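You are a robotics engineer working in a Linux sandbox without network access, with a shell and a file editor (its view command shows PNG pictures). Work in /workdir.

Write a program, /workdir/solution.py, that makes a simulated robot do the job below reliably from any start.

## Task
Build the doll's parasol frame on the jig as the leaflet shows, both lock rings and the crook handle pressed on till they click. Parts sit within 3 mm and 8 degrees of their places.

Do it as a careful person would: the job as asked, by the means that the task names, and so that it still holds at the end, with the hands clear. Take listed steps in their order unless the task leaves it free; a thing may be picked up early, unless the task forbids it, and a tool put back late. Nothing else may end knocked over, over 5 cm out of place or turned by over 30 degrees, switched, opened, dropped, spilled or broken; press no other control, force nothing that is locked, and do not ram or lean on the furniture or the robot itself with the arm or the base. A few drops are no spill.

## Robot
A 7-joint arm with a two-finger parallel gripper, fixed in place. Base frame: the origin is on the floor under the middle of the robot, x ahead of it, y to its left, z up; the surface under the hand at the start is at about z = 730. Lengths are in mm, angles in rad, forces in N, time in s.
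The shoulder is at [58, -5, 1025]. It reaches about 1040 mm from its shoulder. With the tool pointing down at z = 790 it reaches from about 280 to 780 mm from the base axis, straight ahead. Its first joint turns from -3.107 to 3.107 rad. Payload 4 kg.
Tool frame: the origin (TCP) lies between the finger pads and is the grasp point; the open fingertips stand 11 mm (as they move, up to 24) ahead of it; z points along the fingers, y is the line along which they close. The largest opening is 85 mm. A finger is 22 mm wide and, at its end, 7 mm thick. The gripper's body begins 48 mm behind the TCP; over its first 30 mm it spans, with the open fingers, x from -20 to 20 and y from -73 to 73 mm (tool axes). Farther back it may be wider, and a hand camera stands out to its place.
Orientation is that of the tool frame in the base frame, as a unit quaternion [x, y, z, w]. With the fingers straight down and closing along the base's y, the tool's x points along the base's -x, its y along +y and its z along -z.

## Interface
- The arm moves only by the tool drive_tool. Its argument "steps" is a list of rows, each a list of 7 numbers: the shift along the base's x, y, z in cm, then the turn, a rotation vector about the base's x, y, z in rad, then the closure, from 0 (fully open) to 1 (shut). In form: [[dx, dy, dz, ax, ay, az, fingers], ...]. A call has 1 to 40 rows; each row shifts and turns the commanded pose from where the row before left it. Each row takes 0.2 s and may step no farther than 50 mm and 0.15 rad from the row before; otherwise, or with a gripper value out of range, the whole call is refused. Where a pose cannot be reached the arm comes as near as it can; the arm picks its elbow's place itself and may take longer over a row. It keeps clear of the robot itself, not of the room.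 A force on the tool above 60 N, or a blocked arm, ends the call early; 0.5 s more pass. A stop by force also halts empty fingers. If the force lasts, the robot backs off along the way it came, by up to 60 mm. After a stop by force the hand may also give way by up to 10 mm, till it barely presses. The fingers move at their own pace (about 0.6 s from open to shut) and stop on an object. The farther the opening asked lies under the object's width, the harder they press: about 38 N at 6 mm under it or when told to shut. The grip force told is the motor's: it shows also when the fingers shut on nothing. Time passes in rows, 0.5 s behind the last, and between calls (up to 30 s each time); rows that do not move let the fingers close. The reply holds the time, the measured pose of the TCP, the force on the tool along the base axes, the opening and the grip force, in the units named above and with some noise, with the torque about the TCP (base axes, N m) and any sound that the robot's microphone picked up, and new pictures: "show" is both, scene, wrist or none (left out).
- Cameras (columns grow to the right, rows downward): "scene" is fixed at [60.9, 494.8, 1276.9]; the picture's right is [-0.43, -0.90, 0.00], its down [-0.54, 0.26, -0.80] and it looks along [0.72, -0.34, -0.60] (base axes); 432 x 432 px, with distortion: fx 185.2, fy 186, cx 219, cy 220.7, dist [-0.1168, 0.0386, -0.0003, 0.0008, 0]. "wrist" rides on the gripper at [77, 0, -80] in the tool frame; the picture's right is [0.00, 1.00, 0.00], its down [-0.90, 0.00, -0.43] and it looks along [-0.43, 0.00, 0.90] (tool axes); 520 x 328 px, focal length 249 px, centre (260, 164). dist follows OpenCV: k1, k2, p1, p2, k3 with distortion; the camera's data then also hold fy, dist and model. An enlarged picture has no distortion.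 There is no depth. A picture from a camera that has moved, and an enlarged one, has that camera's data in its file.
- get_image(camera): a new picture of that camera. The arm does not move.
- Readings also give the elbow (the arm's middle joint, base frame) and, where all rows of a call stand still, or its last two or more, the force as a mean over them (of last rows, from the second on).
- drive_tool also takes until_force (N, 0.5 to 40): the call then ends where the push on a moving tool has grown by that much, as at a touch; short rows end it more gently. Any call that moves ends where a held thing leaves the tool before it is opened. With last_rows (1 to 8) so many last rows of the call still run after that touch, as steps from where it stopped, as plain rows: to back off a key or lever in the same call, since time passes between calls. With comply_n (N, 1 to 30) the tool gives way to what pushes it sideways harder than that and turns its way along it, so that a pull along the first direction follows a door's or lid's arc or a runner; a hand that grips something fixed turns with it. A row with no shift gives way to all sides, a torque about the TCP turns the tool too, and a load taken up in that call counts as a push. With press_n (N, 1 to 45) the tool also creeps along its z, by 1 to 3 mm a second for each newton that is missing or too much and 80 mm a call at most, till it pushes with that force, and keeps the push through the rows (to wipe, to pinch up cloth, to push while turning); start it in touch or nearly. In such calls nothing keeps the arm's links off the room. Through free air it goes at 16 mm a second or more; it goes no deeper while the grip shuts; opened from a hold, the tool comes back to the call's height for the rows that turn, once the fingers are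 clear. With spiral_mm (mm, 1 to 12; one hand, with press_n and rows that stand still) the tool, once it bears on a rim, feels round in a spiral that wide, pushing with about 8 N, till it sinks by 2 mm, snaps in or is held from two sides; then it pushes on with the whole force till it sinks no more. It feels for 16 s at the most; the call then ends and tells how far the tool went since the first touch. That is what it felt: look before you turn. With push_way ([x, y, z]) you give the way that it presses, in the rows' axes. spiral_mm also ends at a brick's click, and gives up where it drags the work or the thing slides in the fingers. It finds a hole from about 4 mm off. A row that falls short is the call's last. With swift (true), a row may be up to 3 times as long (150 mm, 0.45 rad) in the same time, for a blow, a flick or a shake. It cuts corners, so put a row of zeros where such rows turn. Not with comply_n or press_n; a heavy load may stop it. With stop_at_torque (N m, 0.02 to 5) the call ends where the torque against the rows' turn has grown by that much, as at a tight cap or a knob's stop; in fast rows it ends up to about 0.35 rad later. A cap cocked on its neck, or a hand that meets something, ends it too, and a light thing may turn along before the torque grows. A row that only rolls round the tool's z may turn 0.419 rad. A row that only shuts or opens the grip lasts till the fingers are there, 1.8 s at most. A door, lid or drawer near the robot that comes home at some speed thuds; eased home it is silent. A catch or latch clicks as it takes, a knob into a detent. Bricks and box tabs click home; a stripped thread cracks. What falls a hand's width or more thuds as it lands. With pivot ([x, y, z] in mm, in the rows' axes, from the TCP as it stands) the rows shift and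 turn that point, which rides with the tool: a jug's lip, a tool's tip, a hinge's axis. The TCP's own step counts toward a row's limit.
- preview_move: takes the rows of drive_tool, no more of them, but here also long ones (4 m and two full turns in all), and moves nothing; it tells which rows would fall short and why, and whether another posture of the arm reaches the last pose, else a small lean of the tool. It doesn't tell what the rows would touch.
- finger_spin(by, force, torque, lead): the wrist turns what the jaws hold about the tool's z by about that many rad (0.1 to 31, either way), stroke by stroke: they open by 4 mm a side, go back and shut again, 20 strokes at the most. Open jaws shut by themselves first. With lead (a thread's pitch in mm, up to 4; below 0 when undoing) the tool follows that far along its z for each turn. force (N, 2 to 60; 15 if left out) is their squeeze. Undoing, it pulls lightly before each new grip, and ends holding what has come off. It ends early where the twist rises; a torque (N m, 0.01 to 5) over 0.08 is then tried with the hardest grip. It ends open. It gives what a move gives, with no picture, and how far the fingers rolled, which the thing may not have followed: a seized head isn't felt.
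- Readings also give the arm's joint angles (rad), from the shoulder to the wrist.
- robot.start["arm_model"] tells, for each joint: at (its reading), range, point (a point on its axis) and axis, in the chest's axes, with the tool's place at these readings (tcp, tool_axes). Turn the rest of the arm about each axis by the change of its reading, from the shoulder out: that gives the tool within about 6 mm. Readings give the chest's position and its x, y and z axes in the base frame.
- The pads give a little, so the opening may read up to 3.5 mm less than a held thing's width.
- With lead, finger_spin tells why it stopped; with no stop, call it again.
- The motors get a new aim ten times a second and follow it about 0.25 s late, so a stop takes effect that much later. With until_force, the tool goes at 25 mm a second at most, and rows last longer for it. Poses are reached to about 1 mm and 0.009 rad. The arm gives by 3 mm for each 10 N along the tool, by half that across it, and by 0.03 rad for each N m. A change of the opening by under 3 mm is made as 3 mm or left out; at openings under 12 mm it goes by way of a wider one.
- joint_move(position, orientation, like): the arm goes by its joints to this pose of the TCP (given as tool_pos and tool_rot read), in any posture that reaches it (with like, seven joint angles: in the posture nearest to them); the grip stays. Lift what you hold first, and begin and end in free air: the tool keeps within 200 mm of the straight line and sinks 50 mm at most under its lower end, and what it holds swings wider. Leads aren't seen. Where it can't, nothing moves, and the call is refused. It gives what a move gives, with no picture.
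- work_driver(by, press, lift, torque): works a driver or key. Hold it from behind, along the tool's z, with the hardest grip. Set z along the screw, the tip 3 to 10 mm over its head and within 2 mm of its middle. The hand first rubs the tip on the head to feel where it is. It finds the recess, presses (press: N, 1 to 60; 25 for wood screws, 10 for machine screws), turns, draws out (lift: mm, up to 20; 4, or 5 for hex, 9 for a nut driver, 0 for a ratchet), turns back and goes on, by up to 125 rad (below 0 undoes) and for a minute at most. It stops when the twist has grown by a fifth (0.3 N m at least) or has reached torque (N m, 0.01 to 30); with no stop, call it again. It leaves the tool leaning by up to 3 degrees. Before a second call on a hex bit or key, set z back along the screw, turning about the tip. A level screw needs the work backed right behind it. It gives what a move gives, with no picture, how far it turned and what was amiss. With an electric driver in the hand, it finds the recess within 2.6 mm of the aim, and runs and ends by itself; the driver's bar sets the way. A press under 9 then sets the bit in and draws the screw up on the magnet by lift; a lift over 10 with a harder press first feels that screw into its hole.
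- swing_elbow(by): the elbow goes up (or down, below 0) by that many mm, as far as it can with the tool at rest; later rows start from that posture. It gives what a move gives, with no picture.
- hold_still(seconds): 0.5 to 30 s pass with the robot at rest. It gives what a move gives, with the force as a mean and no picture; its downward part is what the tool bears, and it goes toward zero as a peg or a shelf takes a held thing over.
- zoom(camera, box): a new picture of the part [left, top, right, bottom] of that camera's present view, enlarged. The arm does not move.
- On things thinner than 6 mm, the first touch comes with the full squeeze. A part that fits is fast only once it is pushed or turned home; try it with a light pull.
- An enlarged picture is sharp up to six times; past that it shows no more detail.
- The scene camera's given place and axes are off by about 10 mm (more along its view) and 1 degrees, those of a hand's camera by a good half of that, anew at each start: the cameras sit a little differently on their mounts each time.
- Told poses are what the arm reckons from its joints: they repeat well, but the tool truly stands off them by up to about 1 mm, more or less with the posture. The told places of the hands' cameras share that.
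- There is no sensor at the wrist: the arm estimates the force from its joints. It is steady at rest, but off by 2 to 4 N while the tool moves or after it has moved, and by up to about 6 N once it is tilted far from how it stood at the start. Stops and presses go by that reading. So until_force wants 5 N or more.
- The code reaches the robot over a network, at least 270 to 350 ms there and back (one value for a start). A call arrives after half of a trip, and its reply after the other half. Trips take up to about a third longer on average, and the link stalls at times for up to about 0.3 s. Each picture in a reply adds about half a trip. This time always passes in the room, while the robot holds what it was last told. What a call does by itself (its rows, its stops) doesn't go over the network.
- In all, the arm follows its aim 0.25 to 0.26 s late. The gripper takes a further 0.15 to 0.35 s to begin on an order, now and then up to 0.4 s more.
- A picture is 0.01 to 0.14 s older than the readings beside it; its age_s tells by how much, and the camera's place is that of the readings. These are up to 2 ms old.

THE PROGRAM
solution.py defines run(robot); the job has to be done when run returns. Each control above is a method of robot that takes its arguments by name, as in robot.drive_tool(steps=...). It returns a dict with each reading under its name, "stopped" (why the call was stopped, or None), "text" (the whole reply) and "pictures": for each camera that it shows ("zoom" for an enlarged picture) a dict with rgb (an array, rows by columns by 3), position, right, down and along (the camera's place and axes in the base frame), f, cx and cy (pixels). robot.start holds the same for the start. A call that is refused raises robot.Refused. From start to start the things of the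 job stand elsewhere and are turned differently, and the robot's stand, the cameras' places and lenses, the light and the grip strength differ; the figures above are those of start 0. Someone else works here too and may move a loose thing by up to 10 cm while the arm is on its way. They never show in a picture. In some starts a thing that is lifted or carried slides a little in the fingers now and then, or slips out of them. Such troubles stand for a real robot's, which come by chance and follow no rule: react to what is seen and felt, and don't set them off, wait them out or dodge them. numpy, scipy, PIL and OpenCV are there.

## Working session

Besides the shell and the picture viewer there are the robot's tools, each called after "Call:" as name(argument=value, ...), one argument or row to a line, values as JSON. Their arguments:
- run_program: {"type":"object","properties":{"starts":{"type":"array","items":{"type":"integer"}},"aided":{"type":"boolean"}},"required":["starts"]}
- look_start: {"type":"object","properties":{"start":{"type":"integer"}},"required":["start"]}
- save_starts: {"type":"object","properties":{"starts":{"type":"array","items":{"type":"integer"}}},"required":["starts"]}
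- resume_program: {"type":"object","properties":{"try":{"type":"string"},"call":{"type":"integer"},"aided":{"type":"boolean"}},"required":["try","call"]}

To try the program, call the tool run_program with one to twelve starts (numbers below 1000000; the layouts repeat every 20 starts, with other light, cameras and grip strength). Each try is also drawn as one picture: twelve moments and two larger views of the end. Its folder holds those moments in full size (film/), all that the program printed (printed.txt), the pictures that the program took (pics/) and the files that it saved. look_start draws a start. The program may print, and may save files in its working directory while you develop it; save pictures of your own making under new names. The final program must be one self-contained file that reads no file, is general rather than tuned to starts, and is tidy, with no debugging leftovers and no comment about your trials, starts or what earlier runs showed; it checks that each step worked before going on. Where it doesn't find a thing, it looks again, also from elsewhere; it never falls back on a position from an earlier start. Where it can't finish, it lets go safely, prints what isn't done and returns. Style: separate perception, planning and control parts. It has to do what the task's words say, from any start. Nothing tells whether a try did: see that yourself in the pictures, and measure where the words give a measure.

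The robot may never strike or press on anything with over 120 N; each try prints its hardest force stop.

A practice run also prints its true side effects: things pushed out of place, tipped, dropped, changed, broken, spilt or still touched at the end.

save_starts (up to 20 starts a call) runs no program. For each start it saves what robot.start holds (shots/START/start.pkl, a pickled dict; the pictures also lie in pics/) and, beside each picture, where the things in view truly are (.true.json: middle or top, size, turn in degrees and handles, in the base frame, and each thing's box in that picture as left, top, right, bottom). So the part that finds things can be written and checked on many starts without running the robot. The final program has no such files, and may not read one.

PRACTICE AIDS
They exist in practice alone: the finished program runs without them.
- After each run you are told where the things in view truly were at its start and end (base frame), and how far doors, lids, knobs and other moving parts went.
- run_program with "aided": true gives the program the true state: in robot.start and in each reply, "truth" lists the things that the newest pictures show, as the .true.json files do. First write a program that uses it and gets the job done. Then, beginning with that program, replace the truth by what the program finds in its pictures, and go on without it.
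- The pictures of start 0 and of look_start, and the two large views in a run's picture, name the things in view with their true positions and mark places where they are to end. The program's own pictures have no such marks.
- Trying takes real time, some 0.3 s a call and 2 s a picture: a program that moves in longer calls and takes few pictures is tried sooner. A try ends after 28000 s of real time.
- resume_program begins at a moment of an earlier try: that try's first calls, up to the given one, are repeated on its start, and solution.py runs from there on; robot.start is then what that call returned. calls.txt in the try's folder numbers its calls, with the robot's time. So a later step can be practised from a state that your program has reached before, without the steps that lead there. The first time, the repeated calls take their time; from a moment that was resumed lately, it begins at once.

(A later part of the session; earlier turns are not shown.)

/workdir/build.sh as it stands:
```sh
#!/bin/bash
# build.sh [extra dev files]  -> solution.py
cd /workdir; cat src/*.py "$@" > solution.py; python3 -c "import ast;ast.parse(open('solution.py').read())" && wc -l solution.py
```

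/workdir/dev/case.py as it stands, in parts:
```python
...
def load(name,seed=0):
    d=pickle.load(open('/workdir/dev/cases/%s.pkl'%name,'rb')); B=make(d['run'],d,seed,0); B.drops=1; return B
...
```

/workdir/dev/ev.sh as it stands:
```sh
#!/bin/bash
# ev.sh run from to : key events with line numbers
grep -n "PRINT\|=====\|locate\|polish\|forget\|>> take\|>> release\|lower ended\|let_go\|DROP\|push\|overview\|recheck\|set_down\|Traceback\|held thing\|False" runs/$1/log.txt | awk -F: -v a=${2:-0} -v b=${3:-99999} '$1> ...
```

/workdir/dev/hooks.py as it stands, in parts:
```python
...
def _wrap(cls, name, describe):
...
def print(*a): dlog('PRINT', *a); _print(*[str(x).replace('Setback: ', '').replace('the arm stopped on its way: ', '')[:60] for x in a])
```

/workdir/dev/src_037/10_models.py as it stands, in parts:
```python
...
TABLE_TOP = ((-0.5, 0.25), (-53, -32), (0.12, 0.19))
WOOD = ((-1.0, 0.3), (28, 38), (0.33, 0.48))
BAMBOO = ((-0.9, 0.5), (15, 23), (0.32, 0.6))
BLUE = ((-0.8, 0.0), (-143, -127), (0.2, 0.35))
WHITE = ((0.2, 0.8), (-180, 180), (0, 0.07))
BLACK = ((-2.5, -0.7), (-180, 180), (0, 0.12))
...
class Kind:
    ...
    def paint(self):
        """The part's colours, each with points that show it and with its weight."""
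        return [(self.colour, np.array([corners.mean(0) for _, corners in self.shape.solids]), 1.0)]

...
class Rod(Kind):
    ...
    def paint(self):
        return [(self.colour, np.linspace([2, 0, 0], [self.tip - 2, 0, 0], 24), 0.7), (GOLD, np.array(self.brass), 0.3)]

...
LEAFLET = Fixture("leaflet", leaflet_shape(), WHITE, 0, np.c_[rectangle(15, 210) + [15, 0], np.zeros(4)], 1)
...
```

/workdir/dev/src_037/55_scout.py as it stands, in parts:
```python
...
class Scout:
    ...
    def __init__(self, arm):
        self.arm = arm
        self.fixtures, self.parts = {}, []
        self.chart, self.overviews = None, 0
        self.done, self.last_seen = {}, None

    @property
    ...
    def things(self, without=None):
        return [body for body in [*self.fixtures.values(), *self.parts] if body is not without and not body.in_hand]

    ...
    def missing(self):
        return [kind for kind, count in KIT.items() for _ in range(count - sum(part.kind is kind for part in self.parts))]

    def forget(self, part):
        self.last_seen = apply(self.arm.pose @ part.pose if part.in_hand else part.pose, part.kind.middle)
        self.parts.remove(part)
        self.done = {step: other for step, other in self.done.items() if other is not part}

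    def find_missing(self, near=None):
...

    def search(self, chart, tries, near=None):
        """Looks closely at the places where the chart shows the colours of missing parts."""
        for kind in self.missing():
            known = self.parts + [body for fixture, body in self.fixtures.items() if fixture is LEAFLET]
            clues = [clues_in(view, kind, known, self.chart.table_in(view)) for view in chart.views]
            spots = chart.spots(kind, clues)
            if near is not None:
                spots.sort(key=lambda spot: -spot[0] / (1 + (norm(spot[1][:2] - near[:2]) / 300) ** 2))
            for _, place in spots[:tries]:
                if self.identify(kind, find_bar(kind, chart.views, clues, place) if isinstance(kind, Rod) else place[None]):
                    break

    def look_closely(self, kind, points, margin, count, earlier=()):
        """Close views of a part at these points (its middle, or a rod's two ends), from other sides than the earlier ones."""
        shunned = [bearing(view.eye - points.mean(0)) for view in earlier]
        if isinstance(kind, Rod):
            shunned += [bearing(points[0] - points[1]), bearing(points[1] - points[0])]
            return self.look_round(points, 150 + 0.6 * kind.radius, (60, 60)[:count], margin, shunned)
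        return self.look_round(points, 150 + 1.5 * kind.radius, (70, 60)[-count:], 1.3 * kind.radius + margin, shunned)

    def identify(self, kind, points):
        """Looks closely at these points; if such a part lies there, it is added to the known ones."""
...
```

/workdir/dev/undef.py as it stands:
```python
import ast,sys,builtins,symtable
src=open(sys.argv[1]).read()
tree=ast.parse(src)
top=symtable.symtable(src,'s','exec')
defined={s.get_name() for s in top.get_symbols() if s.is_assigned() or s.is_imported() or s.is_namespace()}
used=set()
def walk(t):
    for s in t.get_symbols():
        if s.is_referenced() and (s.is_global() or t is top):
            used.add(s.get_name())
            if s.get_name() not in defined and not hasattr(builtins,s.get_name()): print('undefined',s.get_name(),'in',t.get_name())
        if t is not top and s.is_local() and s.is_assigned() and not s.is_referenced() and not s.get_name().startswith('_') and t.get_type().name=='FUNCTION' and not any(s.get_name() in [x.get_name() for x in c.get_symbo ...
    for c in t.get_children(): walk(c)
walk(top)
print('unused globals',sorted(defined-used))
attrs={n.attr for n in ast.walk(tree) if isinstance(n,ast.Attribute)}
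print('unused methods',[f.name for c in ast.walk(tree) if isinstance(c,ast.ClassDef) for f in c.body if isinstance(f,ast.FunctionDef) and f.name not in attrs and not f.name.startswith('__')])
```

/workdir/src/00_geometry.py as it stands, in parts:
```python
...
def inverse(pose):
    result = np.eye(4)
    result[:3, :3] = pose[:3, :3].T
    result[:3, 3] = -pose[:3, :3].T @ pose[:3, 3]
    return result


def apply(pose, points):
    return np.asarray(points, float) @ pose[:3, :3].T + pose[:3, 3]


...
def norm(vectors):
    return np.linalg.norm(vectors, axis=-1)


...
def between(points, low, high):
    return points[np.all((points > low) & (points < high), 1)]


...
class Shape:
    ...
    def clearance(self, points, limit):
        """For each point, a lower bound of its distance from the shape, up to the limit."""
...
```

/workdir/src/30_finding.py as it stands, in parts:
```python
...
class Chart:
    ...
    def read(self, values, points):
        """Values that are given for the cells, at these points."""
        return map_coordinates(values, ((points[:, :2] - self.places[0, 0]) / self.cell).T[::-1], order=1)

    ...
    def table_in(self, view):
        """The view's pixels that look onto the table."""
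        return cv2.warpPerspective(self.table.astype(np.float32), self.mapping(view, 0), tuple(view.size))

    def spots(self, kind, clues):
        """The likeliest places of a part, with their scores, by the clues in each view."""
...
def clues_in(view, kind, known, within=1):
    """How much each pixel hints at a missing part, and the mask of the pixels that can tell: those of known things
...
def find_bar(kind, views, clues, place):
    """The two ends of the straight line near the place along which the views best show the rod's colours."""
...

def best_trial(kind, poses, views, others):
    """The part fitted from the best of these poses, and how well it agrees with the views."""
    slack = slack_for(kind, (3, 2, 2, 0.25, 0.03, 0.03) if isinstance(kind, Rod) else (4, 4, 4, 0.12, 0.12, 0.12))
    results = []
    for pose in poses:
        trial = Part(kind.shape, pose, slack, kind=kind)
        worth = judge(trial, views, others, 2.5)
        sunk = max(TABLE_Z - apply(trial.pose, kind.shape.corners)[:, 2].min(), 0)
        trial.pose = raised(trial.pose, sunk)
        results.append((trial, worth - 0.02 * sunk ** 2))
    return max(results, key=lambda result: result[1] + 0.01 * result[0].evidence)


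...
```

```bash
cd /workdir/dev; cat > margins.py <<'E'
import re,glob,sys,collections,numpy as np
A=collections.defaultdict(list)
for r in sorted(sum([glob.glob('/workdir/runs/%s*'%a) for a in sys.argv[1:]],[])):
    try: L=open(r+'/log.txt').read().split('\n')
    except OSError: continue
    for l in L:
        m=re.match(r'fit\d+ take (\w+) (True|False) .*\| (.*)',l)
        if m: A['take',m.group(1)].append(max(map(float,m.group(3).split())))
        m=re.match(r'fit\d+ (check_place|review|examine) (\w+) worth ([\d.]+)',l)
        if m: A[m.group(1),m.group(2)].append(float(m.group(3)))
for k in sorted(A): print(*k,len(A[k]),np.sort(A[k])[:7].round(2),'median %.2f'%np.median(A[k]))
E
python3 margins.py 032 037
```

```text
check_place collar 18 [0.95 0.97 0.97 0.98 0.99 1.   1.01] median 1.04
check_place crookhandle 19 [0.39 0.52 0.68 0.75 0.76 0.77 0.77] median 0.79
check_place lockring 39 [0.73 0.79 0.8  0.8  0.81 0.81 0.82] median 0.97
check_place notch 23 [0.9  0.95 0.96 0.97 0.97 0.98 0.99] median 1.07
check_place rib 136 [1.03 1.05 1.06 1.07 1.07 1.09 1.09] median 1.20
check_place runner 20 [0.96 1.01 1.02 1.03 1.03 1.04 1.04] median 1.08
check_place sleeve 21 [0.97 0.97 0.97 0.99 0.99 1.   1.  ] median 1.01
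check_place stretcher 111 [0.89 0.89 0.9  0.9  0.91 0.93 0.94] median 1.06
check_place tipcup 18 [0.94 0.99 0.99 1.02 1.04 1.07 1.08] median 1.12
examine rib 1 [0.09] median 0.09
examine stretcher 2 [0.96 1.11] median 1.04
review collar 18 [0.75 0.78 0.8  0.82 0.85 0.85 0.86] median 0.88
review crookhandle 11 [0.83 0.91 0.91 0.93 0.95 1.   1.01] median 1.00
review lockring 15 [0.96 1.03 1.04 1.04 1.04 1.06 1.07] median 1.07
review rib 162 [0.86 0.89 0.89 0.9  0.91 0.91 0.93] median 1.07
review runner 3 [0.95 0.99 1.05] median 0.99
review sleeve 9 [0.89 0.95 0.95 0.96 0.97 0.97 0.98] median 0.97
review stretcher 200 [0.14 0.68 0.69 0.73 0.74 0.75 0.75] median 1.03
review tipcup 6 [0.87 0.9  0.91 0.93 1.01 1.07] median 0.92
take collar 18 [0.97 0.99 1.01 1.03 1.05 1.07 1.09] median 1.11
take crookhandle 25 [0.76 0.81 0.81 0.82 0.83 0.83 0.83] median 0.88
take lockring 41 [0.71 0.82 0.84 0.85 0.9  0.9  0.9 ] median 1.03
take notch 24 [0.93 0.95 0.97 0.97 0.98 0.98 0.98] median 1.02
take rib 155 [1.04 1.05 1.07 1.07 1.09 1.09 1.1 ] median 1.18
take runner 20 [1.01 1.03 1.04 1.04 1.05 1.05 1.06] median 1.10
take sleeve 22 [0.99 1.02 1.03 1.03 1.04 1.04 1.05] median 1.08
take stretcher 117 [1.04 1.08 1.09 1.1  1.1  1.1  1.11] median 1.16
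take tipcup 19 [0.81 0.86 1.   1.04 1.05 1.08 1.08] median 1.08
```

```bash
cd /workdir; dev/ed.sh <<'E'
sub(M,"WHITE = ((0.2, 0.8), (-180, 180), (0, 0.07))","WHITE = ((0.2, 0.9), (-180, 180), (0, 0.11))")
sub(M,"BAMBOO = ((-0.9, 0.5), (15, 23), (0.32, 0.6))","BAMBOO = ((-0.9, 0.6), (14, 22), (0.3, 0.6))")
sub(M,"WOOD = ((-1.0, 0.3), (28, 38), (0.33, 0.48))","WOOD = ((-1.0, 0.35), (26, 37), (0.33, 0.48))")
sub(F,"        results.append((trial, worth - 0.02 * sunk ** 2))\n","        results.append((trial, worth - 0.02 * sunk ** 2 - 0.1 * burial(trial, others)))\n")
sub(F,"def best_trial(",'''def burial(part, others):
    """How deep most of the part would lie inside other things."""
    points = apply(part.pose, part.kind.paint[0][1])
    return -np.median(np.min([other.shape.clearance(apply(inverse(other.pose), points), 0) for other in others], 0))


def best_trial(''')
sub(S,'''        self.done, self.last_seen = {}, None
''','''        self.done, self.last_seen, self.barren = {}, None, []
''')
between(S,"    def search(self","    def look_closely",'''    def search(self, chart, tries, near=None):
        """Looks closely at the places where the chart shows the colours of missing parts: first those near a given place,
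        last those that have been looked at in vain."""
        def promise(kind, score, place):
            letdowns = sum(other is kind and norm((spot - place)[:2]) < 40 for other, spot in self.barren)
            return score * 0.5 ** letdowns / (1 if near is None else 1 + (norm((place - near)[:2]) / 300) ** 2)

        for kind in self.missing():
            known = self.parts + [body for fixture, body in self.fixtures.items() if fixture is LEAFLET]
            clues = [clues_in(view, kind, known, self.chart.table_in(view)) for view in chart.views]
            for _, place in sorted(chart.spots(kind, clues), key=lambda spot: -promise(kind, *spot))[:tries]:
                if self.identify(kind, find_bar(kind, chart.views, clues, place) if isinstance(kind, Rod) else place[None]):
                    break
                self.barren.append((kind, place))

''')
sub(S,'''        self.parts.remove(part)
''','''        self.parts.remove(part)
        self.barren = []
''')
E
cd dev; python3 spot_eval.py rib | cut -c1-110; python3 colours.py | cut -c1-150; grep -n "others" ../src/55_scout.py | grep -n "polish\|locate"; grep -n "polish(\|locate(" ../src/*.py
```

```text
021_start3 37 3 rib [171. 727. 757.] rank 0 0.217* 0.072 0.047 0.034 0.031 bar 1 cpu 0.8
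021_start3 45 3 rib [462. 499. 778.] rank 0 0.186* 0.115 0.097 0.079 0.076 bar 1 cpu 0.8
022_start10 33 3 rib [589. 473. 760.] rank 0 0.197* 0.049 0.030 0.022 bar 2 cpu 0.7
023_start0 43 3 rib [551.  31. 778.] rank 0 0.200* 0.131 0.084 0.058 0.057 bar 3 cpu 0.7
023_start0 61 3 rib [484. 211. 759.] rank 0 0.204* 0.192 0.180 0.094 0.050 bar 3 cpu 0.7
023_start15 36 3 rib [152. 698. 762.] rank 0 0.212* 0.029 0.028 0.026 0.018 bar 2 cpu 1.1
023_start3 35 3 rib [223. 715. 764.] rank 0 0.186* 0.168* 0.043 0.035 0.035 bar 3 cpu 0.8
027_start10 44 3 rib [503. 421. 763.] rank 0 0.187* 0.124 0.027 0.026 0.024 bar 2 cpu 0.5
032_start102 40 3 rib [610. 408. 747.] rank 0 0.356* 0.029 0.027 0.022 0.021 bar 5 cpu 0.8
032_start117 37 3 rib [247. 598. 738.] rank 0 0.219* 0.067 0.034 0.034 0.030 bar 2 cpu 1.2
037_start120 42 3 rib [547. 518. 752.] rank 0 0.282* 0.045 0.033 0.033 bar 4 cpu 0.7
037_start128 42 3 rib [552. 608. 741.] rank 0 0.326* 0.063 0.027 0.026 0.023 bar 4 cpu 0.6
037_start128 49 5 rib [552. 608. 741.] rank 0 0.198* 0.131 0.128 0.117 0.109 bar 2 cpu 1.3
037_start128 59 3 rib [552. 608. 741.] rank 0 0.330* 0.029 0.024 0.022 0.021 bar 5 cpu 0.7
037_start128 68 4 rib [552. 608. 741.] rank 0 0.168* 0.139 0.106 0.106 0.095 bar 29 cpu 1.5
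037_start128 78 3 rib [552. 608. 741.] rank 0 0.332* 0.024 0.022 0.021 0.020 bar 10 cpu 0.7
037_start128 86 4 rib [552. 608. 741.] rank 2 0.206 0.190 0.174* 0.122 0.115 bar 16 cpu 1.3
037_start133 27 3 rib [574. 391. 760.] rank 0 0.245* 0.038 0.037 0.034 0.034 bar 1 cpu 0.6
rackwood      br [-0.21 -0.14 -0.11] hue [28. 31. 34.] chr [0.39 0.4  0.42] like [0.89 0.98 0.99] bam [0.   0.01 0.09]
boardwood     br [-0.04  0.02  0.09] hue [26. 28. 30.] chr [0.36 0.39 0.4 ] like [0.85 0.99 1.  ] bam [0.01 0.04 0.42]
jig           br [-0.35 -0.31 -0.2 ] hue [-135. -133. -131.] chr [0.26 0.27 0.29] like [0.99 1.   1.  ] bam [0. 0. 0.]
lock ring     br [0.31 0.45 0.59] hue [-123.  -12.   25.] chr [0.02 0.06 0.14] like [0.59 1.   1.  ] bam [0. 0. 0.]
sleeve        br [-0.64 -0.44  0.08] hue [ 5. 12. 13.] chr [0.66 1.04 1.31] like [0.79 0.98 1.  ] bam [0.   0.   0.47]
collar        br [-0.62 -0.45 -0.25] hue [89. 90. 91.] chr [0.87 1.02 1.09] like [0.83 0.91 1.  ] bam [0. 0. 0.]
crook handle  br [-1.6  -0.68 -0.04] hue [31. 52. 58.] chr [0.22 0.4  0.86] like [0.   0.57 1.  ] bam [0. 0. 0.]
notch         br [-1.19 -0.87 -0.64] hue [-142. -100.   25.] chr [0.02 0.03 0.07] like [0.63 0.83 0.95] bam [0. 0. 0.]
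runner        br [-0.93 -0.64 -0.45] hue [-60. -58. -56.] chr [0.42 0.54 0.7 ] like [0.59 0.89 0.99] bam [0. 0. 0.]
tip cup       br [-0.86 -0.62 -0.28] hue [ 9. 12. 13.] chr [0.93 1.07 1.15] like [0.56 0.84 0.91] bam [0.   0.   0.17]
rib           br [0.19 0.34 0.47] hue [-6. 16. 22.] chr [0.21 0.29 0.41] like [0.31 0.87 1.  ] bam [0.31 0.87 1.  ]
stretcher     br [-0.66 -0.26  0.11] hue [76. 82. 85.] chr [0.46 0.67 0.84] like [0.16 0.83 1.  ] bam [0. 0. 0.]
../src/30_finding.py:267:def polish(part, views, others):
../src/30_finding.py:274:def locate(kind, views, place, others):
../src/55_scout.py:218:            part = locate(kind, views, points.mean(0), self.things())
../src/55_scout.py:221:                part = polish(part, views, self.things())
../src/55_scout.py:256:        return part if likely and self.shows(views, part, part.pose)[0] else polish(part, views, self.things(part))
```

```bash
cd /workdir; cat >> dev/hooks.py <<'E'
_wrap(Builder, 'stand_clear', lambda s: 'peak MB %d cpu %.0f' % (__import__('resource').getrusage(0).ru_maxrss / 1024, time.process_time()))
E
./build.sh dev/hooks.py; python3 dev/undef.py solution.py | grep -v "unused local"; cp -r src dev/src_038; free -m
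```

```text
2829 solution.py
unused globals ['run']
unused methods []
               total        used        free      shared  buff/cache   available
Mem:            3984         385        3289          13         555        3599
Swap:              0           0           0
```

Call:
run_program(
  starts=[140,147,152,156,148,150],
  aided=true,
)

```text
start 140: the program ran to its end; ended at 816 s after 345 calls; force stops 0; side effects: none; picture: runs/038_start140/film.png
truly, at the start (base frame, mm): short black notch middle [712.0, -259.0, 748.0], turned -159.0 degrees; yellow stop sleeve middle [582.0, -123.0, 753.0], turned -90.0 degrees; tall green runner middle [414.0, -267.0, 759.0], turned 167.0 degrees; gold tip cup middle [734.0, -183.0, 736.0], turned 130.0 degrees; red collar middle [652.0, -123.0, 751.0], turned -90.0 degrees; long bamboo rib middle [571.0, 515.0, 760.0], turned 5.0 degrees; red stretcher middle [433.0, 502.0, 755.0], turned 5.0 degrees; long bamboo rib middle [574.0, 481.0, 760.0], turned 5.0 degrees; red stretcher middle [436.0, 468.0, 755.0], turned 5.0 degrees; long bamboo rib middle [577.0, 447.0, 760.0], turned 5.0 degrees; red stretcher middle [439.0, 434.0, 755.0], turned 5.0 degrees; long bamboo rib middle [581.0, 413.0, 760.0], turned 5.0 degrees; red stretcher middle [442.0, 400.0, 755.0], turned 5.0 degrees; long bamboo rib middle [584.0, 379.0, 760.0], turned 5.0 degrees; red stretcher middle [446.0, 366.0, 755.0], turned 5.0 degrees; long bamboo rib middle [587.0, 346.0, 760.0], turned 5.0 degrees
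truly, at the end (base frame, mm): short black notch middle [552.0, 120.0, 776.0], turned 151.0 degrees; tall green runner middle [552.0, 120.0, 832.0], turned -150.0 degrees; gold tip cup middle [552.0, 120.0, 896.0], turned -174.0 degrees; red collar middle [552.0, 121.0, 908.0], turned -45.0 degrees; long bamboo rib middle [475.0, 76.0, 778.0], turned -151.0 degrees; red stretcher middle [509.0, 94.0, 801.0], turned -150.0 degrees; long bamboo rib middle [474.0, 164.0, 778.0], turned 150.0 degrees; red stretcher middle [509.0, 146.0, 801.0], turned 151.0 degrees; long bamboo rib middle [552.0, 209.0, 778.0], turned 90.0 degrees; red stretcher middle [552.0, 171.0, 801.0], turned 91.0 degrees; long bamboo rib middle [629.0, 165.0, 778.0], turned 30.0 degrees; red stretcher middle [596.0, 145.0, 801.0], turned 30.0 degrees; long bamboo rib middle [629.0, 76.0, 778.0], turned -30.0 degrees; red stretcher middle [596.0, 95.0, 801.0], turned -31.0 degrees; long bamboo rib middle [553.0, 31.0, 778.0], turned -90.0 degrees; white lock ring middle [552.0, 120.0, 783.0], turned -89.0 degrees
The frame is built.

start 147: the program ran to its end; ended at 840 s after 347 calls; force stops 0; side effects: none; picture: runs/038_start147/film.png
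truly, at the start (base frame, mm): short black notch middle [515.0, 98.0, 750.0], turned 95.0 degrees; yellow stop sleeve middle [597.0, 275.0, 753.0], turned -37.0 degrees; tall green runner middle [575.0, 47.0, 759.0], turned 136.0 degrees; gold tip cup middle [725.0, 215.0, 743.0], turned -117.0 degrees; red collar middle [639.0, 331.0, 751.0], turned -37.0 degrees; long bamboo rib middle [164.0, 744.0, 760.0], turned 45.0 degrees; long bamboo rib middle [188.0, 720.0, 760.0], turned 45.0 degrees; long bamboo rib middle [213.0, 696.0, 760.0], turned 45.0 degrees; long bamboo rib middle [237.0, 673.0, 760.0], turned 45.0 degrees; long bamboo rib middle [261.0, 649.0, 760.0], turned 45.0 degrees; long bamboo rib middle [285.0, 625.0, 760.0], turned 45.0 degrees; white lock ring middle [556.0, 219.0, 752.0], turned -37.0 degrees; white lock ring middle [623.0, 169.0, 752.0], turned -37.0 degrees; crook handle middle [713.0, 276.0, 774.0], turned -37.0 degrees; hub board middle [610.0, 222.0, 743.0], turned -37.0 degrees; blue frame jig middle [412.0, 440.0, 830.0], turned -45.0 degrees
truly, at the end (base frame, mm): short black notch middle [412.0, 440.0, 776.0], turned -165.0 degrees; tall green runner middle [411.0, 440.0, 832.0], turned -165.0 degrees; gold tip cup middle [412.0, 440.0, 896.0], turned -93.0 degrees; red collar middle [412.0, 440.0, 908.0], turned -15.0 degrees; long bamboo rib middle [389.0, 355.0, 778.0], turned -105.0 degrees; red stretcher middle [398.0, 391.0, 801.0], turned -105.0 degrees; long bamboo rib middle [326.0, 417.0, 778.0], turned -165.0 degrees; red stretcher middle [363.0, 427.0, 801.0], turned -165.0 degrees; long bamboo rib middle [349.0, 502.0, 778.0], turned 135.0 degrees; red stretcher middle [376.0, 476.0, 801.0], turned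 135.0 degrees; long bamboo rib middle [435.0, 526.0, 778.0], turned 75.0 degrees; red stretcher middle [425.0, 489.0, 801.0], turned 75.0 degrees; long bamboo rib middle [498.0, 463.0, 778.0], turned 15.0 degrees; red stretcher middle [460.0, 453.0, 801.0], turned 15.0 degrees; long bamboo rib middle [474.0, 378.0, 778.0], turned -45.0 degrees; white lock ring middle [412.0, 440.0, 783.0], turned 0.0 degrees
The frame is built.

start 152: the program ran to its end; ended at 1176 s after 501 calls; force stops 0; side effects: none; picture: runs/038_start152/film.png
truly, at the start (base frame, mm): short black notch middle [532.0, 121.0, 742.0], turned -63.0 degrees; yellow stop sleeve middle [532.0, 350.0, 753.0], turned -43.0 degrees; tall green runner middle [606.0, 193.0, 752.0], turned -112.0 degrees; gold tip cup middle [588.0, 333.0, 748.0], turned 99.0 degrees; red collar middle [580.0, 402.0, 751.0], turned -43.0 degrees; long bamboo rib middle [75.0, 807.0, 760.0], turned 46.0 degrees; red stretcher middle [-21.0, 707.0, 755.0], turned 46.0 degrees; long bamboo rib middle [100.0, 783.0, 760.0], turned 46.0 degrees; red stretcher middle [3.0, 684.0, 755.0], turned 46.0 degrees; long bamboo rib middle [124.0, 760.0, 760.0], turned 46.0 degrees; red stretcher middle [28.0, 660.0, 755.0], turned 46.0 degrees; long bamboo rib middle [149.0, 736.0, 760.0], turned 46.0 degrees; red stretcher middle [52.0, 636.0, 755.0], turned 46.0 degrees; long bamboo rib middle [173.0, 713.0, 760.0], turned 46.0 degrees; red stretcher middle [77.0, 613.0, 755.0], turned 46.0 degrees; long bamboo rib middle [198.0, 689.0, 760.0], turned 46.0 degrees
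truly, at the end (base frame, mm): short black notch middle [341.0, 511.0, 776.0], turned -45.0 degrees; tall green runner middle [341.0, 511.0, 832.0], turned -45.0 degrees; gold tip cup middle [341.0, 511.0, 896.0], turned 145.0 degrees; red collar middle [341.0, 511.0, 908.0], turned -29.0 degrees; long bamboo rib middle [318.0, 425.0, 778.0], turned -105.0 degrees; red stretcher middle [328.0, 462.0, 801.0], turned -105.0 degrees; long bamboo rib middle [255.0, 487.0, 778.0], turned -165.0 degrees; red stretcher middle [292.0, 497.0, 801.0], turned -164.0 degrees; long bamboo rib middle [278.0, 574.0, 778.0], turned 135.0 degrees; red stretcher middle [305.0, 547.0, 801.0], turned 136.0 degrees; long bamboo rib middle [364.0, 597.0, 778.0], turned 75.0 degrees; red stretcher middle [354.0, 560.0, 801.0], turned 75.0 degrees; long bamboo rib middle [427.0, 534.0, 778.0], turned 15.0 degrees; red stretcher middle [390.0, 524.0, 801.0], turned 15.0 degrees; long bamboo rib middle [404.0, 448.0, 778.0], turned -45.0 degrees; white lock ring middle [341.0, 511.0, 783.0], turned -15.0 degrees
stopped in row 12: the held thing left the tool; the command
stopped in row 7: the held thing left the tool; the commande
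The frame is built.

start 156: the program ran to its end; ended at 1284 s after 499 calls; force stops 0; side effects: none; picture: runs/038_start156/film.png
truly, at the start (base frame, mm): short black notch middle [435.0, 261.0, 754.0], turned -45.0 degrees; yellow stop sleeve middle [534.0, 360.0, 753.0], turned -45.0 degrees; tall green runner middle [639.0, 255.0, 758.0], turned -136.0 degrees; gold tip cup middle [390.0, 196.0, 736.0], turned 145.0 degrees; red collar middle [583.0, 409.0, 751.0], turned -45.0 degrees; long bamboo rib middle [99.0, 825.0, 760.0], turned 35.0 degrees; red stretcher middle [-14.0, 745.0, 755.0], turned 35.0 degrees; long bamboo rib middle [119.0, 797.0, 760.0], turned 35.0 degrees; red stretcher middle [5.0, 717.0, 755.0], turned 35.0 degrees; long bamboo rib middle [138.0, 769.0, 760.0], turned 35.0 degrees; red stretcher middle [25.0, 689.0, 755.0], turned 35.0 degrees; long bamboo rib middle [158.0, 741.0, 760.0], turned 35.0 degrees; red stretcher middle [44.0, 662.0, 755.0], turned 35.0 degrees; long bamboo rib middle [177.0, 713.0, 760.0], turned 35.0 degrees; red stretcher middle [63.0, 634.0, 755.0], turned 35.0 degrees; long bamboo rib middle [197.0, 685.0, 760.0], turned 35.0 degrees
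truly, at the end (base frame, mm): short black notch middle [341.0, 511.0, 776.0], turned 14.0 degrees; tall green runner middle [341.0, 511.0, 832.0], turned -106.0 degrees; gold tip cup middle [341.0, 511.0, 896.0], turned 153.0 degrees; red collar middle [341.0, 511.0, 908.0], turned -15.0 degrees; long bamboo rib middle [318.0, 425.0, 778.0], turned -105.0 degrees; red stretcher middle [327.0, 462.0, 801.0], turned -105.0 degrees; long bamboo rib middle [255.0, 488.0, 778.0], turned -165.0 degrees; red stretcher middle [292.0, 499.0, 801.0], turned -164.0 degrees; long bamboo rib middle [279.0, 574.0, 778.0], turned 135.0 degrees; red stretcher middle [306.0, 547.0, 801.0], turned 136.0 degrees; long bamboo rib middle [364.0, 596.0, 778.0], turned 75.0 degrees; red stretcher middle [355.0, 559.0, 801.0], turned 76.0 degrees; long bamboo rib middle [427.0, 534.0, 778.0], turned 15.0 degrees; red stretcher middle [390.0, 524.0, 801.0], turned 15.0 degrees; long bamboo rib middle [403.0, 448.0, 778.0], turned -45.0 degrees; white lock ring middle [341.0, 511.0, 783.0], turned -30.0 degrees
stopped in row 1: the held thing left the tool; the commande
stopped in row 12: the held thing left the tool; the command
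stopped in row 22: the held thing left the tool; the command
stopped in row 34: the held thing left the tool; the command
The frame is built.

start 148: the program ran to its end; ended at 872 s after 382 calls; force stops 0; side effects: none; picture: runs/038_start148/film.png
truly, at the start (base frame, mm): short black notch middle [391.0, -94.0, 749.0], turned 14.0 degrees; yellow stop sleeve middle [589.0, -75.0, 753.0], turned -89.0 degrees; tall green runner middle [395.0, -172.0, 759.0], turned -174.0 degrees; gold tip cup middle [467.0, -249.0, 736.0], turned -139.0 degrees; red collar middle [659.0, -74.0, 751.0], turned -89.0 degrees; long bamboo rib middle [585.0, 566.0, 760.0], turned 4.0 degrees; red stretcher middle [447.0, 558.0, 755.0], turned 4.0 degrees; long bamboo rib middle [587.0, 533.0, 760.0], turned 4.0 degrees; red stretcher middle [449.0, 524.0, 755.0], turned 4.0 degrees; long bamboo rib middle [589.0, 499.0, 760.0], turned 4.0 degrees; red stretcher middle [451.0, 490.0, 755.0], turned 4.0 degrees; long bamboo rib middle [592.0, 465.0, 760.0], turned 4.0 degrees; red stretcher middle [453.0, 456.0, 755.0], turned 4.0 degrees; long bamboo rib middle [594.0, 431.0, 760.0], turned 4.0 degrees; red stretcher middle [455.0, 422.0, 755.0], turned 4.0 degrees; long bamboo rib middle [596.0, 397.0, 760.0], turned 4.0 degrees
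truly, at the end (base frame, mm): short black notch middle [552.0, 170.0, 776.0], turned 90.0 degrees; tall green runner middle [552.0, 170.0, 832.0], turned -90.0 degrees; gold tip cup middle [552.0, 171.0, 896.0], turned -73.0 degrees; red collar middle [552.0, 171.0, 908.0], turned -60.0 degrees; long bamboo rib middle [476.0, 126.0, 778.0], turned -150.0 degrees; red stretcher middle [509.0, 144.0, 801.0], turned -150.0 degrees; long bamboo rib middle [476.0, 214.0, 778.0], turned 151.0 degrees; red stretcher middle [509.0, 196.0, 801.0], turned 150.0 degrees; long bamboo rib middle [552.0, 259.0, 778.0], turned 90.0 degrees; red stretcher middle [552.0, 221.0, 801.0], turned 91.0 degrees; long bamboo rib middle [628.0, 214.0, 778.0], turned 30.0 degrees; red stretcher middle [597.0, 196.0, 801.0], turned 31.0 degrees; long bamboo rib middle [628.0, 126.0, 778.0], turned -30.0 degrees; red stretcher middle [596.0, 144.0, 801.0], turned -30.0 degrees; long bamboo rib middle [553.0, 82.0, 778.0], turned -90.0 degrees; red stretcher middle [552.0, 120.0, 801.0], turned -90.0 degrees
The frame is built.

start 150: the program ran to its end; ended at 909 s after 384 calls; force stops 0; side effects: none; picture: runs/038_start150/film.png
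truly, at the start (base frame, mm): short black notch middle [442.0, -73.0, 754.0], turned -90.0 degrees; yellow stop sleeve middle [582.0, -73.0, 753.0], turned -90.0 degrees; tall green runner middle [533.0, -241.0, 752.0], turned -85.0 degrees; gold tip cup middle [730.0, -117.0, 736.0], turned 156.0 degrees; red collar middle [652.0, -73.0, 751.0], turned -90.0 degrees; long bamboo rib middle [601.0, 573.0, 760.0], turned -7.0 degrees; red stretcher middle [463.0, 589.0, 755.0], turned -7.0 degrees; long bamboo rib middle [597.0, 540.0, 760.0], turned -7.0 degrees; red stretcher middle [460.0, 555.0, 755.0], turned -7.0 degrees; long bamboo rib middle [593.0, 506.0, 760.0], turned -7.0 degrees; red stretcher middle [456.0, 522.0, 755.0], turned -7.0 degrees; long bamboo rib middle [590.0, 472.0, 760.0], turned -7.0 degrees; red stretcher middle [452.0, 488.0, 755.0], turned -7.0 degrees; long bamboo rib middle [586.0, 438.0, 760.0], turned -7.0 degrees; red stretcher middle [448.0, 454.0, 755.0], turned -7.0 degrees; long bamboo rib middle [582.0, 405.0, 760.0], turned -7.0 degrees
truly, at the end (base frame, mm): short black notch middle [552.0, 170.0, 776.0], turned -90.0 degrees; tall green runner middle [552.0, 170.0, 832.0], turned -29.0 degrees; gold tip cup middle [552.0, 170.0, 896.0], turned -123.0 degrees; red collar middle [552.0, 170.0, 908.0], turned -45.0 degrees; long bamboo rib middle [474.0, 126.0, 778.0], turned -150.0 degrees; red stretcher middle [508.0, 146.0, 801.0], turned -149.0 degrees; long bamboo rib middle [475.0, 215.0, 778.0], turned 150.0 degrees; red stretcher middle [509.0, 196.0, 801.0], turned 151.0 degrees; long bamboo rib middle [552.0, 258.0, 778.0], turned 90.0 degrees; red stretcher middle [553.0, 221.0, 801.0], turned 90.0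 degrees; long bamboo rib middle [629.0, 215.0, 778.0], turned 30.0 degrees; red stretcher middle [596.0, 195.0, 801.0], turned 30.0 degrees; long bamboo rib middle [630.0, 126.0, 778.0], turned -30.0 degrees; red stretcher middle [596.0, 145.0, 801.0], turned -30.0 degrees; long bamboo rib middle [553.0, 82.0, 778.0], turned -90.0 degrees; white lock ring middle [552.0, 170.0, 783.0], turned -74.0 degrees
The frame is built.
```

```bash
cd /workdir; cat dev/chk.py; python3 dev/chk.py 038; grep -h "peak MB" runs/038_*/log.txt; W=150 dev/ev.sh 038_start156 | grep -v "^fit\|==========\|<< \|release" | head -90
```

```text
"""end-state check from the aided truth of the last pictures + summary of setbacks"""
import sys,glob,pickle,re,numpy as np,collections
EXP={'notch':776,'sleeve':799,'runner':832,'cup':896.5,'collar':908.5,'handle':948}
for run in sorted(sum([glob.glob('/workdir/runs/%s*'%a) for a in sys.argv[1:]],[])):
    F=sorted(glob.glob(run+'/v*.pkl')); log=open(run+'/log.txt').read()
    seen={}; bad=[]
    Ts=[pickle.load(open(f,'rb'))['truth'] or [] for f in F[-14:]]
    notch=[t for T in Ts for t in T if t['name'].endswith('notch')]
    if notch:
        c=np.array(notch[-1]['centre'][:2]); yaw=notch[-1]['yaw']
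        for T in Ts:
            for t in T:
                k=t['name'].split()[-1]; d=np.array(t['centre'][:2])-c; z=t['centre'][2]; r=np.hypot(*d); b=np.degrees(np.arctan2(d[1],d[0]))
                if k in('rib','stretcher'):
                    slot=round((b-yaw)/60)%6; R,Z,TL=(88.3,778,0) if k=='rib' else (51,801,28)
                    off=np.hypot(r-R,np.radians((b-yaw+30)%60-30)*r); ang=abs((t['yaw']-b+180)%360-180); tl=min(abs(t['tilt']-TL),abs(180-t['tilt']-TL) if k!='rib' else 999)
                    if r<130: seen[k,slot]=(max(off,abs(z-Z)),max(ang,tl))
                elif k=='ring':
                    if r<30: seen[k,z>800]=(max(r,abs(z-(828.6 if z>800 else 782.6))),min(t['tilt'],180-t['tilt']))
                elif k in EXP:
                    a=t['tilt'] if k not in('sleeve','collar') else min(t['tilt'],180-t['tilt'])
                    if k=='handle': a=max(a,abs((t['yaw']-yaw+30)%60-30)); r=abs(r-18)
                    seen[k,0]=(max(r,abs(z-EXP[k])),a)
    worst=max(seen.items(),key=lambda kv:max(kv[1][0]/3,kv[1][1]/8)) if seen else None
    P=[l[6:] for l in log.split('\n') if l.startswith('PRINT')]
    S=collections.Counter('slip' if 'held thing' in p else p.replace('Setback: ','')[:50] for p in P[:-1])
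    t=re.findall(r'#\d+ ([\d.]+)s',log)[-1]
    print(run.split('/')[-1],'%d/20'%len(seen),worst and '%s %.1fmm %.0fdeg'%(worst[0][0],*worst[1]),'snaps',log.count("heard: snap\n"),t,P[-1][:20],dict(S) or '')
038_start140 18/20 stretcher 2.0mm 2deg snaps 3 816.3 The frame is built. 
038_start147 20/20 stretcher 1.5mm 0deg snaps 3 840.1 The frame is built. 
038_start148 17/20 stretcher 1.3mm 1deg snaps 3 871.9 The frame is built. 
038_start150 17/20 rib 1.5mm 1deg snaps 3 908.6 The frame is built. 
038_start152 16/20 rib 1.4mm 1deg snaps 3 1176.1 The frame is built. {'slip': 2}
038_start156 17/20 rib 1.8mm 0deg snaps 3 1284.1 The frame is built. {'slip': 4}
>> stand_clear peak MB 404 cpu 82
>> stand_clear peak MB 384 cpu 84
>> stand_clear peak MB 404 cpu 81
>> stand_clear peak MB 405 cpu 96
>> stand_clear peak MB 404 cpu 139
>> stand_clear peak MB 405 cpu 183
1:overview 
42:fit6 locate notch FOUND mid [434.99 260.28 754.01] up [0 0 1] | 1.08/0.75/0 1.08/0.75/0* 1.08/0.75/0 1.08/0.75/0 1.08/0.75/0 1.08/0.75/0
45:fit7 polish notch FOUND mid [434.99 260.34 753.79] up [0 0 1] moved 0 | 0.99/0.75 rival 0.55/43 0.54/9
51:fit8 locate runner FOUND mid [639.23 254.55 758.44] up [0.25 -0.14 0.96] | 1.07/0.74/0* 1.07/0.74/0 1.07/0.74/0 1.07/0.74/0 1.07/0.74/0 0.61/0.33/7
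54:fit9 polish runner FOUND mid [639.12 254.46 758.41] up [0.25 -0.14 0.96] moved 0 | 0.98/0.70 rival 0.60/7 0.60/7
60:fit10 locate tip cup FOUND mid [390.12 195.41 736.6 ] up [-0.01 0 1 ] | 0.91/0.60/0* 0.91/0.60/0 0.90/0.60/0 0.90/0.60/0 0.90/0.60/0 0.74/0.40/33
63:fit11 polish tip cup FOUND mid [389.91 195.64 736.6 ] up [-0.01 0 1 ] moved 0 | 0.85/0.61 rival 0.63/33
64:= 0 notch
65:take notch at [435 260 754] up [0 0 1] w 50.1 at [8 0 24] z [-0.69 0 -0.72] cost 2.6 waycost 0.2
89:= 1 rib
90:take rib at [196 685 760] up [0 0 1] w 5.0 at [52 0 17] z [-0.07 0 -1 ] cost 0.0 waycost 0.9
115:= 2 rib
116:take rib at [176 713 760] up [0 0 1] w 5.0 at [50 0 17] z [0 0 -1] cost 0.0 waycost 0.9
124: #82 221.9s drive_tool21 up3 pos [158.8 700.8 811.3] F [0.8 -0.3 2.5] w 0.0 stopped in row 1: the held thing left the tool 
126:PRINT the arm stopped on its way: stopped in row 1: the held thing left the tool; the commanded pose is now the measured one
128:forget rib [22 0 13]
153:fit29 locate rib FOUND mid [166.49 718.09 756.34] up [-0.03 -1 0.03] | 1.07/0.78/0* 1.07/0.78/0 1.07/0.78/0 1.07/0.78/0 1.02/0.75/153 1.02/0.75/15
156:fit30 polish rib FOUND mid [166.44 718.16 756.46] up [-0.03 -1 0.05] moved 0 | 1.05/0.75 rival 1.00/154 1.00/154
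157:= 2 rib
158:take rib at [166 718 756] up [-0.03 -1 0.05] w 7.7 at [50 -18 0] z [0 1 -0] cost 0.0 waycost 1.3
166:set_down 
167: #104 299.2s drive_tool40 up46 pos [293.1 654.9 860.1] F [-1.2 -0.1 2.3] w 0.0 stopped in row 12: the held thing left the tool heard: thud
169:PRINT the arm stopped on its way: stopped in row 12: the held thing left the tool; the commanded pose is now the measured one
171:forget rib [22 -4 18]
187:fit35 polish rib none mid [400.64 527.67 767.79] up [0.03 -0.33 -0.94] moved 37 | 0.11/0.11 rival 0.11/25 0.11/19
206:fit43 locate rib FOUND mid [270.79 678.25 747.4 ] up [-0.12 -0.18 0.98] | 1.06/0.76/0* 1.06/0.76/0 1.02/0.73/154 1.02/0.73/154 0.97/0.68/24 0.97/0
209:fit44 polish rib FOUND mid [270.67 678.32 747.19] up [-0.12 -0.17 0.98] moved 0 | 1.06/0.74 rival 1.01/154 1.01/154
210:= 2 rib
211:take rib at [271 678 747] up [-0.12 -0.17 0.98] w 5.0 at [131 0 24] z [0.37 0 -0.93] cost 4.2 waycost 1.6
234:= 3 rib
235:take rib at [157 740 760] up [0 0 1] w 5.0 at [95 0 19] z [0.21 0 -0.98] cost 1.2 waycost 1.6
258:= 4 rib
259:take rib at [138 768 760] up [0 0 1] w 5.0 at [90 0 19] z [0.37 0 -0.93] cost 1.2 waycost 1.8
282:= 5 rib
283:take rib at [118 796 760] up [0 0 1] w 5.0 at [35 0 19] z [0.53 0 -0.85] cost 0.0 waycost 1.0
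292:set_down 
305:take rib at [196 685 760] up [0 0 1] w 5.0 at [52 0 17] z [-0.07 0 -1 ] cost 0.0 waycost 0.8
328:= 6 rib
329:take rib at [99 824 760] up [0 0 1] w 5.0 at [31 0 18] z [0.67 0 -0.74] cost 0.0 waycost 1.4
337:set_down 
350:take rib at [196 685 760] up [0 0 1] w 5.0 at [52 0 17] z [-0.07 0 -1 ] cost 0.0 waycost 0.8
373:= 7 lock ring
388:take lock ring at [485 310 752] up [0 0 1] w 50.0 at [8 0 24] z [-0.69 0 -0.72] cost 2.5 waycost 0.2
414:= 8 sleeve
415:take sleeve at [534 359 753] up [0 0 1] w 17.6 at [18 0 29] z [-0.71 0 -0.71] cost 1.9 waycost 0.3
438:= 9 runner
439:take runner at [639 254 758] up [0.25 -0.14 0.96] w 21.0 at [18 0 47] z [-0.71 0 -0.71] cost 1.7 waycost 0.7
463:= 10 stretcher
464:take stretcher at [83 606 755] up [0 0 1] w 3.9 at [47 0 18] z [0 0 -1] cost 0.0 waycost 0.5
472: #280 731.8s drive_tool30 up25 pos [384.6 582 836.3] F [-0.5 -1.5 1.2] w 0.0 stopped in row 22: the held thing left the tool heard: thud
474:PRINT the arm stopped on its way: stopped in row 22: the held thing left the tool; the commanded pose is now the measured one
476:forget stretcher [-5 0 18]
492:fit85 polish stretcher none mid [378.81 469.69 776.69] up [-0.5 0.82 0.28] moved 29 | 0.27/0.24 rival 0.24/9 0.24/7
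505:fit86 locate stretcher FOUND mid [335.49 615.55 768.94] up [0.37 0.93 -0.04] | 1.14/0.87/0* 1.14/0.87/0 1.08/0.84/89 1.08/0.84/89 1.08/0.83/89 0.7
508:fit87 polish stretcher FOUND mid [335.48 615.47 768.75] up [0.37 0.93 -0.04] moved 0 | 1.02/0.74 rival 0.94/89 0.94/89
509:= 10 stretcher
510:take stretcher at [335 615 769] up [0.37 0.93 -0.04] w 5.8 at [47 19 -0] z [0 -1 0] cost 0.0 waycost 0.4
518:set_down 
519: #311 832.9s drive_tool38 up32 pos [615.1 101 859.8] F [0.5 0.6 1.2] w 0.0 stopped in row 34: the held thing left the tool heard: thud
521:PRINT the arm stopped on its way: stopped in row 34: the held thing left the tool; the commanded pose is now the measured one
523:forget stretcher [-5 0 19]
539:fit92 locate stretcher FOUND mid [620.68 148.09 734.23] up [-0.05 1 0 ] | 1.16/0.86/0* 1.16/0.86/0 1.16/0.86/0 1.16/0.86/0 1.15/0.86/0 0.82/0.57/5
542:fit93 polish stretcher FOUND mid [620.66 148.29 734.25] up [-0.05 1 0 ] moved 0 | 1.14/0.84 rival 1.05/89 1.05/89
543:= 10 stretcher
544:take stretcher at [621 148 734] up [-0.05 1 0 ] w 5.8 at [72 25 -0] z [0.26 -0.97 0 ] cost 3.6 waycost 0.6
552:set_down 
565:forget stretcher [496 171 747]
571:fit96 locate stretcher FOUND mid [497.42 170.02 744.63] up [0 0 1] | 1.11/0.82/0* 1.11/0.82/0 1.10/0.81/0 0.99/0.75/89 0.99/0.75/89 0.94/0.65/7
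574:fit97 polish stretcher FOUND mid [497.43 169.95 744.65] up [0 -0.01 -1 ] moved 0 | 1.07/0.78 rival 0.95/89 0.95/89
575:take stretcher at [497 170 745] up [0 -0.01 -1 ] w 3.9 at [47 0 -22] z [0 0 1] cost 1.5 waycost 0.6
603:= 11 stretcher
604:take stretcher at [63 634 755] up [0 0 1] w 3.9 at [40 0 20] z [0.26 0 -0.97] cost 0.0 waycost 0.3
627:= 12 stretcher
628:take stretcher at [44 662 755] up [0 0 1] w 3.9 at [38 0 20] z [0.34 0 -0.94] cost 0.0 waycost 0.3
651:= 13 stretcher
652:take stretcher at [25 690 755] up [0 0 1] w 3.9 at [40 0 20] z [0.26 0 -0.97] cost 0.0 waycost 0.5
675:= 14 stretcher
676:take stretcher at [5 717 755] up [0 0 1] w 3.9 at [40 0 20] z [0.26 0 -0.97] cost 0.0 waycost 0.8
699:= 15 stretcher
700:take stretcher at [-14 745 755] up [0 0 1] w 3.9 at [38 0 20] z [0.34 0 -0.94] cost 0.0 waycost 1.3
723:= 16 lock ring
738:take lock ring at [544 251 752] up [0 0 1] w 50.0 at [5 0 25] z [-0.62 0 -0.79] cost 2.1 waycost 0.3
764:= 17 tip cup
765:take tip cup at [390 196 737] up [-0.01 0 1 ] w 30.0 at [0 0 25] z [0 0 -1] cost 0.5 waycost 0.2
788:= 18 collar
789:take collar at [584 409 752] up [0 0 1] w 17.8 at [0 0 26] z [0 0 -1] cost 0.8 waycost 0.4
812:= 19 crook handle
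813:take crook handle at [649 344 774] up [-0.06 0 1 ] w 13.0 at [4 0 58] z [0 0 -1] cost -0.3 waycost 1.0
843:PRINT The frame is built.
```

```bash
cd /workdir; cat > dev/moved.py <<'E'
import sys,glob,pickle,re,numpy as np
for run in sorted(sum([glob.glob('/workdir/runs/%s*'%a) for a in sys.argv[1:]],[])):
    try: L=open(run+'/log.txt').read().split('\n')
    except OSError: continue
    taken={}; n=0
    for l in L:
        m=re.match(r'\s+pic(\d+) ',l)
        if m: n=int(m.group(1))
        m=re.match(r'>> take (.*?) at',l)
        if m: taken.setdefault(m.group(1).split()[-1],n+1)
    first={}; out={}
    for f in sorted(glob.glob(run+'/v*.pkl')):
        n=int(f[-7:-4])
        for t in pickle.load(open(f,'rb')).get('truth') or []:
            k=t['name'].split()[-1]
            if k in('rib','stretcher','ring') or n>taken.get(k,1e9) or 'centre' not in t: continue
            first.setdefault(k,np.array(t['centre'])); d=np.linalg.norm(first[k]-t['centre'])
            if d>3 and k not in out: out[k]=(n,round(d))
    S=[l[15:60] for l in L if 'PRINT' in l and ('shifted' in l or "where it was" in l)]
    if out or S: print(run.split('/')[-1],out,S[:3])
E
python3 dev/moved.py 022 023 025 027 032 037 038
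```

```text
022_start1 {'board': (25, 605)} []
022_start15 {'board': (26, 619)} []
022_start7 {} ["the stretcher isn't where it was"]
023_start0 {} ["the notch isn't where it was"]
023_start15 {'board': (26, 619)} []
023_start6 {} ["the rib isn't where it was set down"]
025_start11 {'board': (25, 617)} []
025_start8 {} ['the stretcher has shifted', 'the stretcher has shifted', 'the stretcher has shifted']
025_start9 {'board': (26, 617)} []
027_start0 {'notch': (21, 84)} ["the notch isn't where it was"]
027_start10 {} ["the sleeve isn't where it was"]
027_start18 {'board': (26, 614)} []
032_start102 {'board': (27, 615)} []
032_start104 {'board': (26, 609)} []
032_start105 {'board': (26, 618)} []
032_start106 {'board': (26, 617)} []
032_start108 {'runner': (25, 749)} []
032_start114 {'board': (47, 620)} []
032_start115 {'board': (26, 619)} []
037_start123 {'board': (24, 601)} []
037_start126 {'board': (26, 617)} []
037_start139 {'board': (26, 586)} []
038_start147 {'board': (24, 599)} []
```

```bash
cd /workdir; cat dev/slips.py | head -30; python3 dev/slips.py 027 032 037 038 2>&1 | cut -c1-150 | tail -45; awk 'length>120' src/*.py | wc -l; awk 'length>130' src/*.py | wc -l; awk 'length>140' src/*.py | wc -l
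```

```text
import re,sys,glob
for f in sorted(sum([glob.glob('/workdir/runs/%s*/log.txt'%a) for a in sys.argv[1:]],[])):
    L=open(f).read().split('\n'); take=None; n=0
    for i,l in enumerate(L):
        if l.startswith('>> take'): take=l; ti=i; tg=None; n+=1
        m=re.match(r'\s+#\d+ ([\d.]+)s drive_tool(\d+)',l)
        if m and take and tg is None and m.group(2)=='1' and 'until_force' in L[i-1]: tg=float(m.group(1)); w=l.split(' w ')[1].split()[0]
        if 'held thing left' in l and m:
            print(f.split('/')[-2],i+1,'dt %.1f'%(float(m.group(1))-(tg or 0)),re.sub(r'\s+',' ',take[8:].split(' up ')[0]),re.sub(r'\s+',' ',(re.search(r' w [\d.]+ at \[.*?\]',take) or [''])[0]),'got',w,'|',re.sub(r'\s+',' ',re.search(r'pos \[.*?\]',l).group(0)),re.search(r'row \d+',l).group(0),'of',m.group(2))
    print(f.split('/')[-2],'takes',n)
032_start106 takes 22
032_start108 80 dt 18.6 notch at [392. -94. 749.]  w 50.1 at [ 8. 0. 24.] got 50.7 | pos [552.6 177.2 822.9] row 34 of 40
032_start108 88 dt 30.0 notch at [392. -94. 749.]  w 50.1 at [ 8. 0. 24.] got 50.7 | pos [ 457.6 -340.3 854.3] row 21 of 22
032_start108 takes 1
032_start109 279 dt 4.5 lock ring at [513. -73. 752.]  w 50.0 at [ 8. 0. 24.] got 49.7 | pos [511.6 -80.7 904.5] row 6 of 27
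032_start109 takes 22
032_start111 takes 22
032_start113 270 dt 6.6 lock ring at [513. -73. 752.]  w 50.0 at [ 8. 0. 24.] got 49.5 | pos [ 527.4 39.2 1021.4] row 16 of 26
032_start113 651 dt 4.6 crook handle at [ 653. -164. 774.]  w 13.0 at [ 4. 0. 58.] got 13.2 | pos [612.3 -24.8 904.7] row 8 of 17
032_start113 takes 22
032_start114 602 dt 2.3 crook handle at [ 603. -164. 774.]  w 13.0 at [ 4. 0. 58.] got 13.2 | pos [ 602.3 -152.4 836.5] row 6 of 6
032_start114 663 dt 8.2 crook handle at [ 418. -357. 737.]  w 13.0 at [ -0. -21. 26.] got 13.6 | pos [462.4 31.8 930.8] row 24 of 32
032_start114 takes 24
032_start115 takes 20
032_start117 146 dt 5.1 rib at [147. 676. 760.]  w 5.0 at [52. 0. 17.] got 4.9 | pos [256.2 577.5 813.5] row 8 of 13
032_start117 takes 21
037_start120 222 dt 9.1 rib at [569. 515. 760.]  w 5.0 at [50. 0. 17.] got 4.8 | pos [532.2 495.8 902. ] row 6 of 39
037_start120 takes 8
037_start123 takes 21
037_start126 308 dt 6.2 sleeve at [ 633. -123. 753.]  w 17.6 at [18. 0. 29.] got 17.8 | pos [ 622.5 -139.9 951.8] row 7 of 20
037_start126 512 dt 2.4 stretcher at [526. 554. 755.]  w 3.9 at [40. 0. 20.] got 3.8 | pos [523.9 552.8 813. ] row 6 of 6
037_start126 takes 23
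037_start127 takes 14
037_start128 220 dt 8.1 rib at [585. 566. 760.]  w 5.0 at [90. 0. 23.] got 4.8 | pos [580. 537. 969.9] row 9 of 38
037_start128 takes 7
037_start130 takes 22
037_start132 takes 12
037_start133 99 dt 2.2 rib at [573. 391. 760.]  w 5.0 at [52. 0. 17.] got 4.8 | pos [552.3 393.2 811.5] row 6 of 6
037_start133 takes 21
037_start134 takes 20
037_start136 takes 12
037_start138 takes 21
037_start139 takes 21
038_start140 takes 20
038_start147 takes 20
038_start148 takes 22
038_start150 takes 22
038_start152 73 dt 5.6 notch at [533. 121. 742.]  w 21.0 at [ 7. 0. 42.] got 20.8 | pos [509.9 163.9 979.2] row 12 of 28
038_start152 552 dt 4.7 stretcher at [ 4. 684. 755.]  w 3.9 at [40. 0. 20.] got 4.0 | pos [ 76.1 632.8 821.2] row 7 of 22
038_start152 takes 28
038_start156 124 dt 4.3 rib at [176. 713. 760.]  w 5.0 at [50. 0. 17.] got 4.8 | pos [158.8 700.8 811.3] row 1 of 21
038_start156 167 dt 5.9 rib at [166. 718. 756.]  w 7.7 at [ 50. -18. 0.] got 8.0 | pos [293.1 654.9 860.1] row 12 of 40
038_start156 472 dt 8.6 stretcher at [ 83. 606. 755.]  w 3.9 at [47. 0. 18.] got 4.1 | pos [384.6 582. 836.3] row 22 of 30
038_start156 519 dt 10.1 stretcher at [335. 615. 769.]  w 5.8 at [47. 19. -0.] got 6.0 | pos [615.1 101. 859.8] row 34 of 38
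038_start156 takes 27
86
15
1
```

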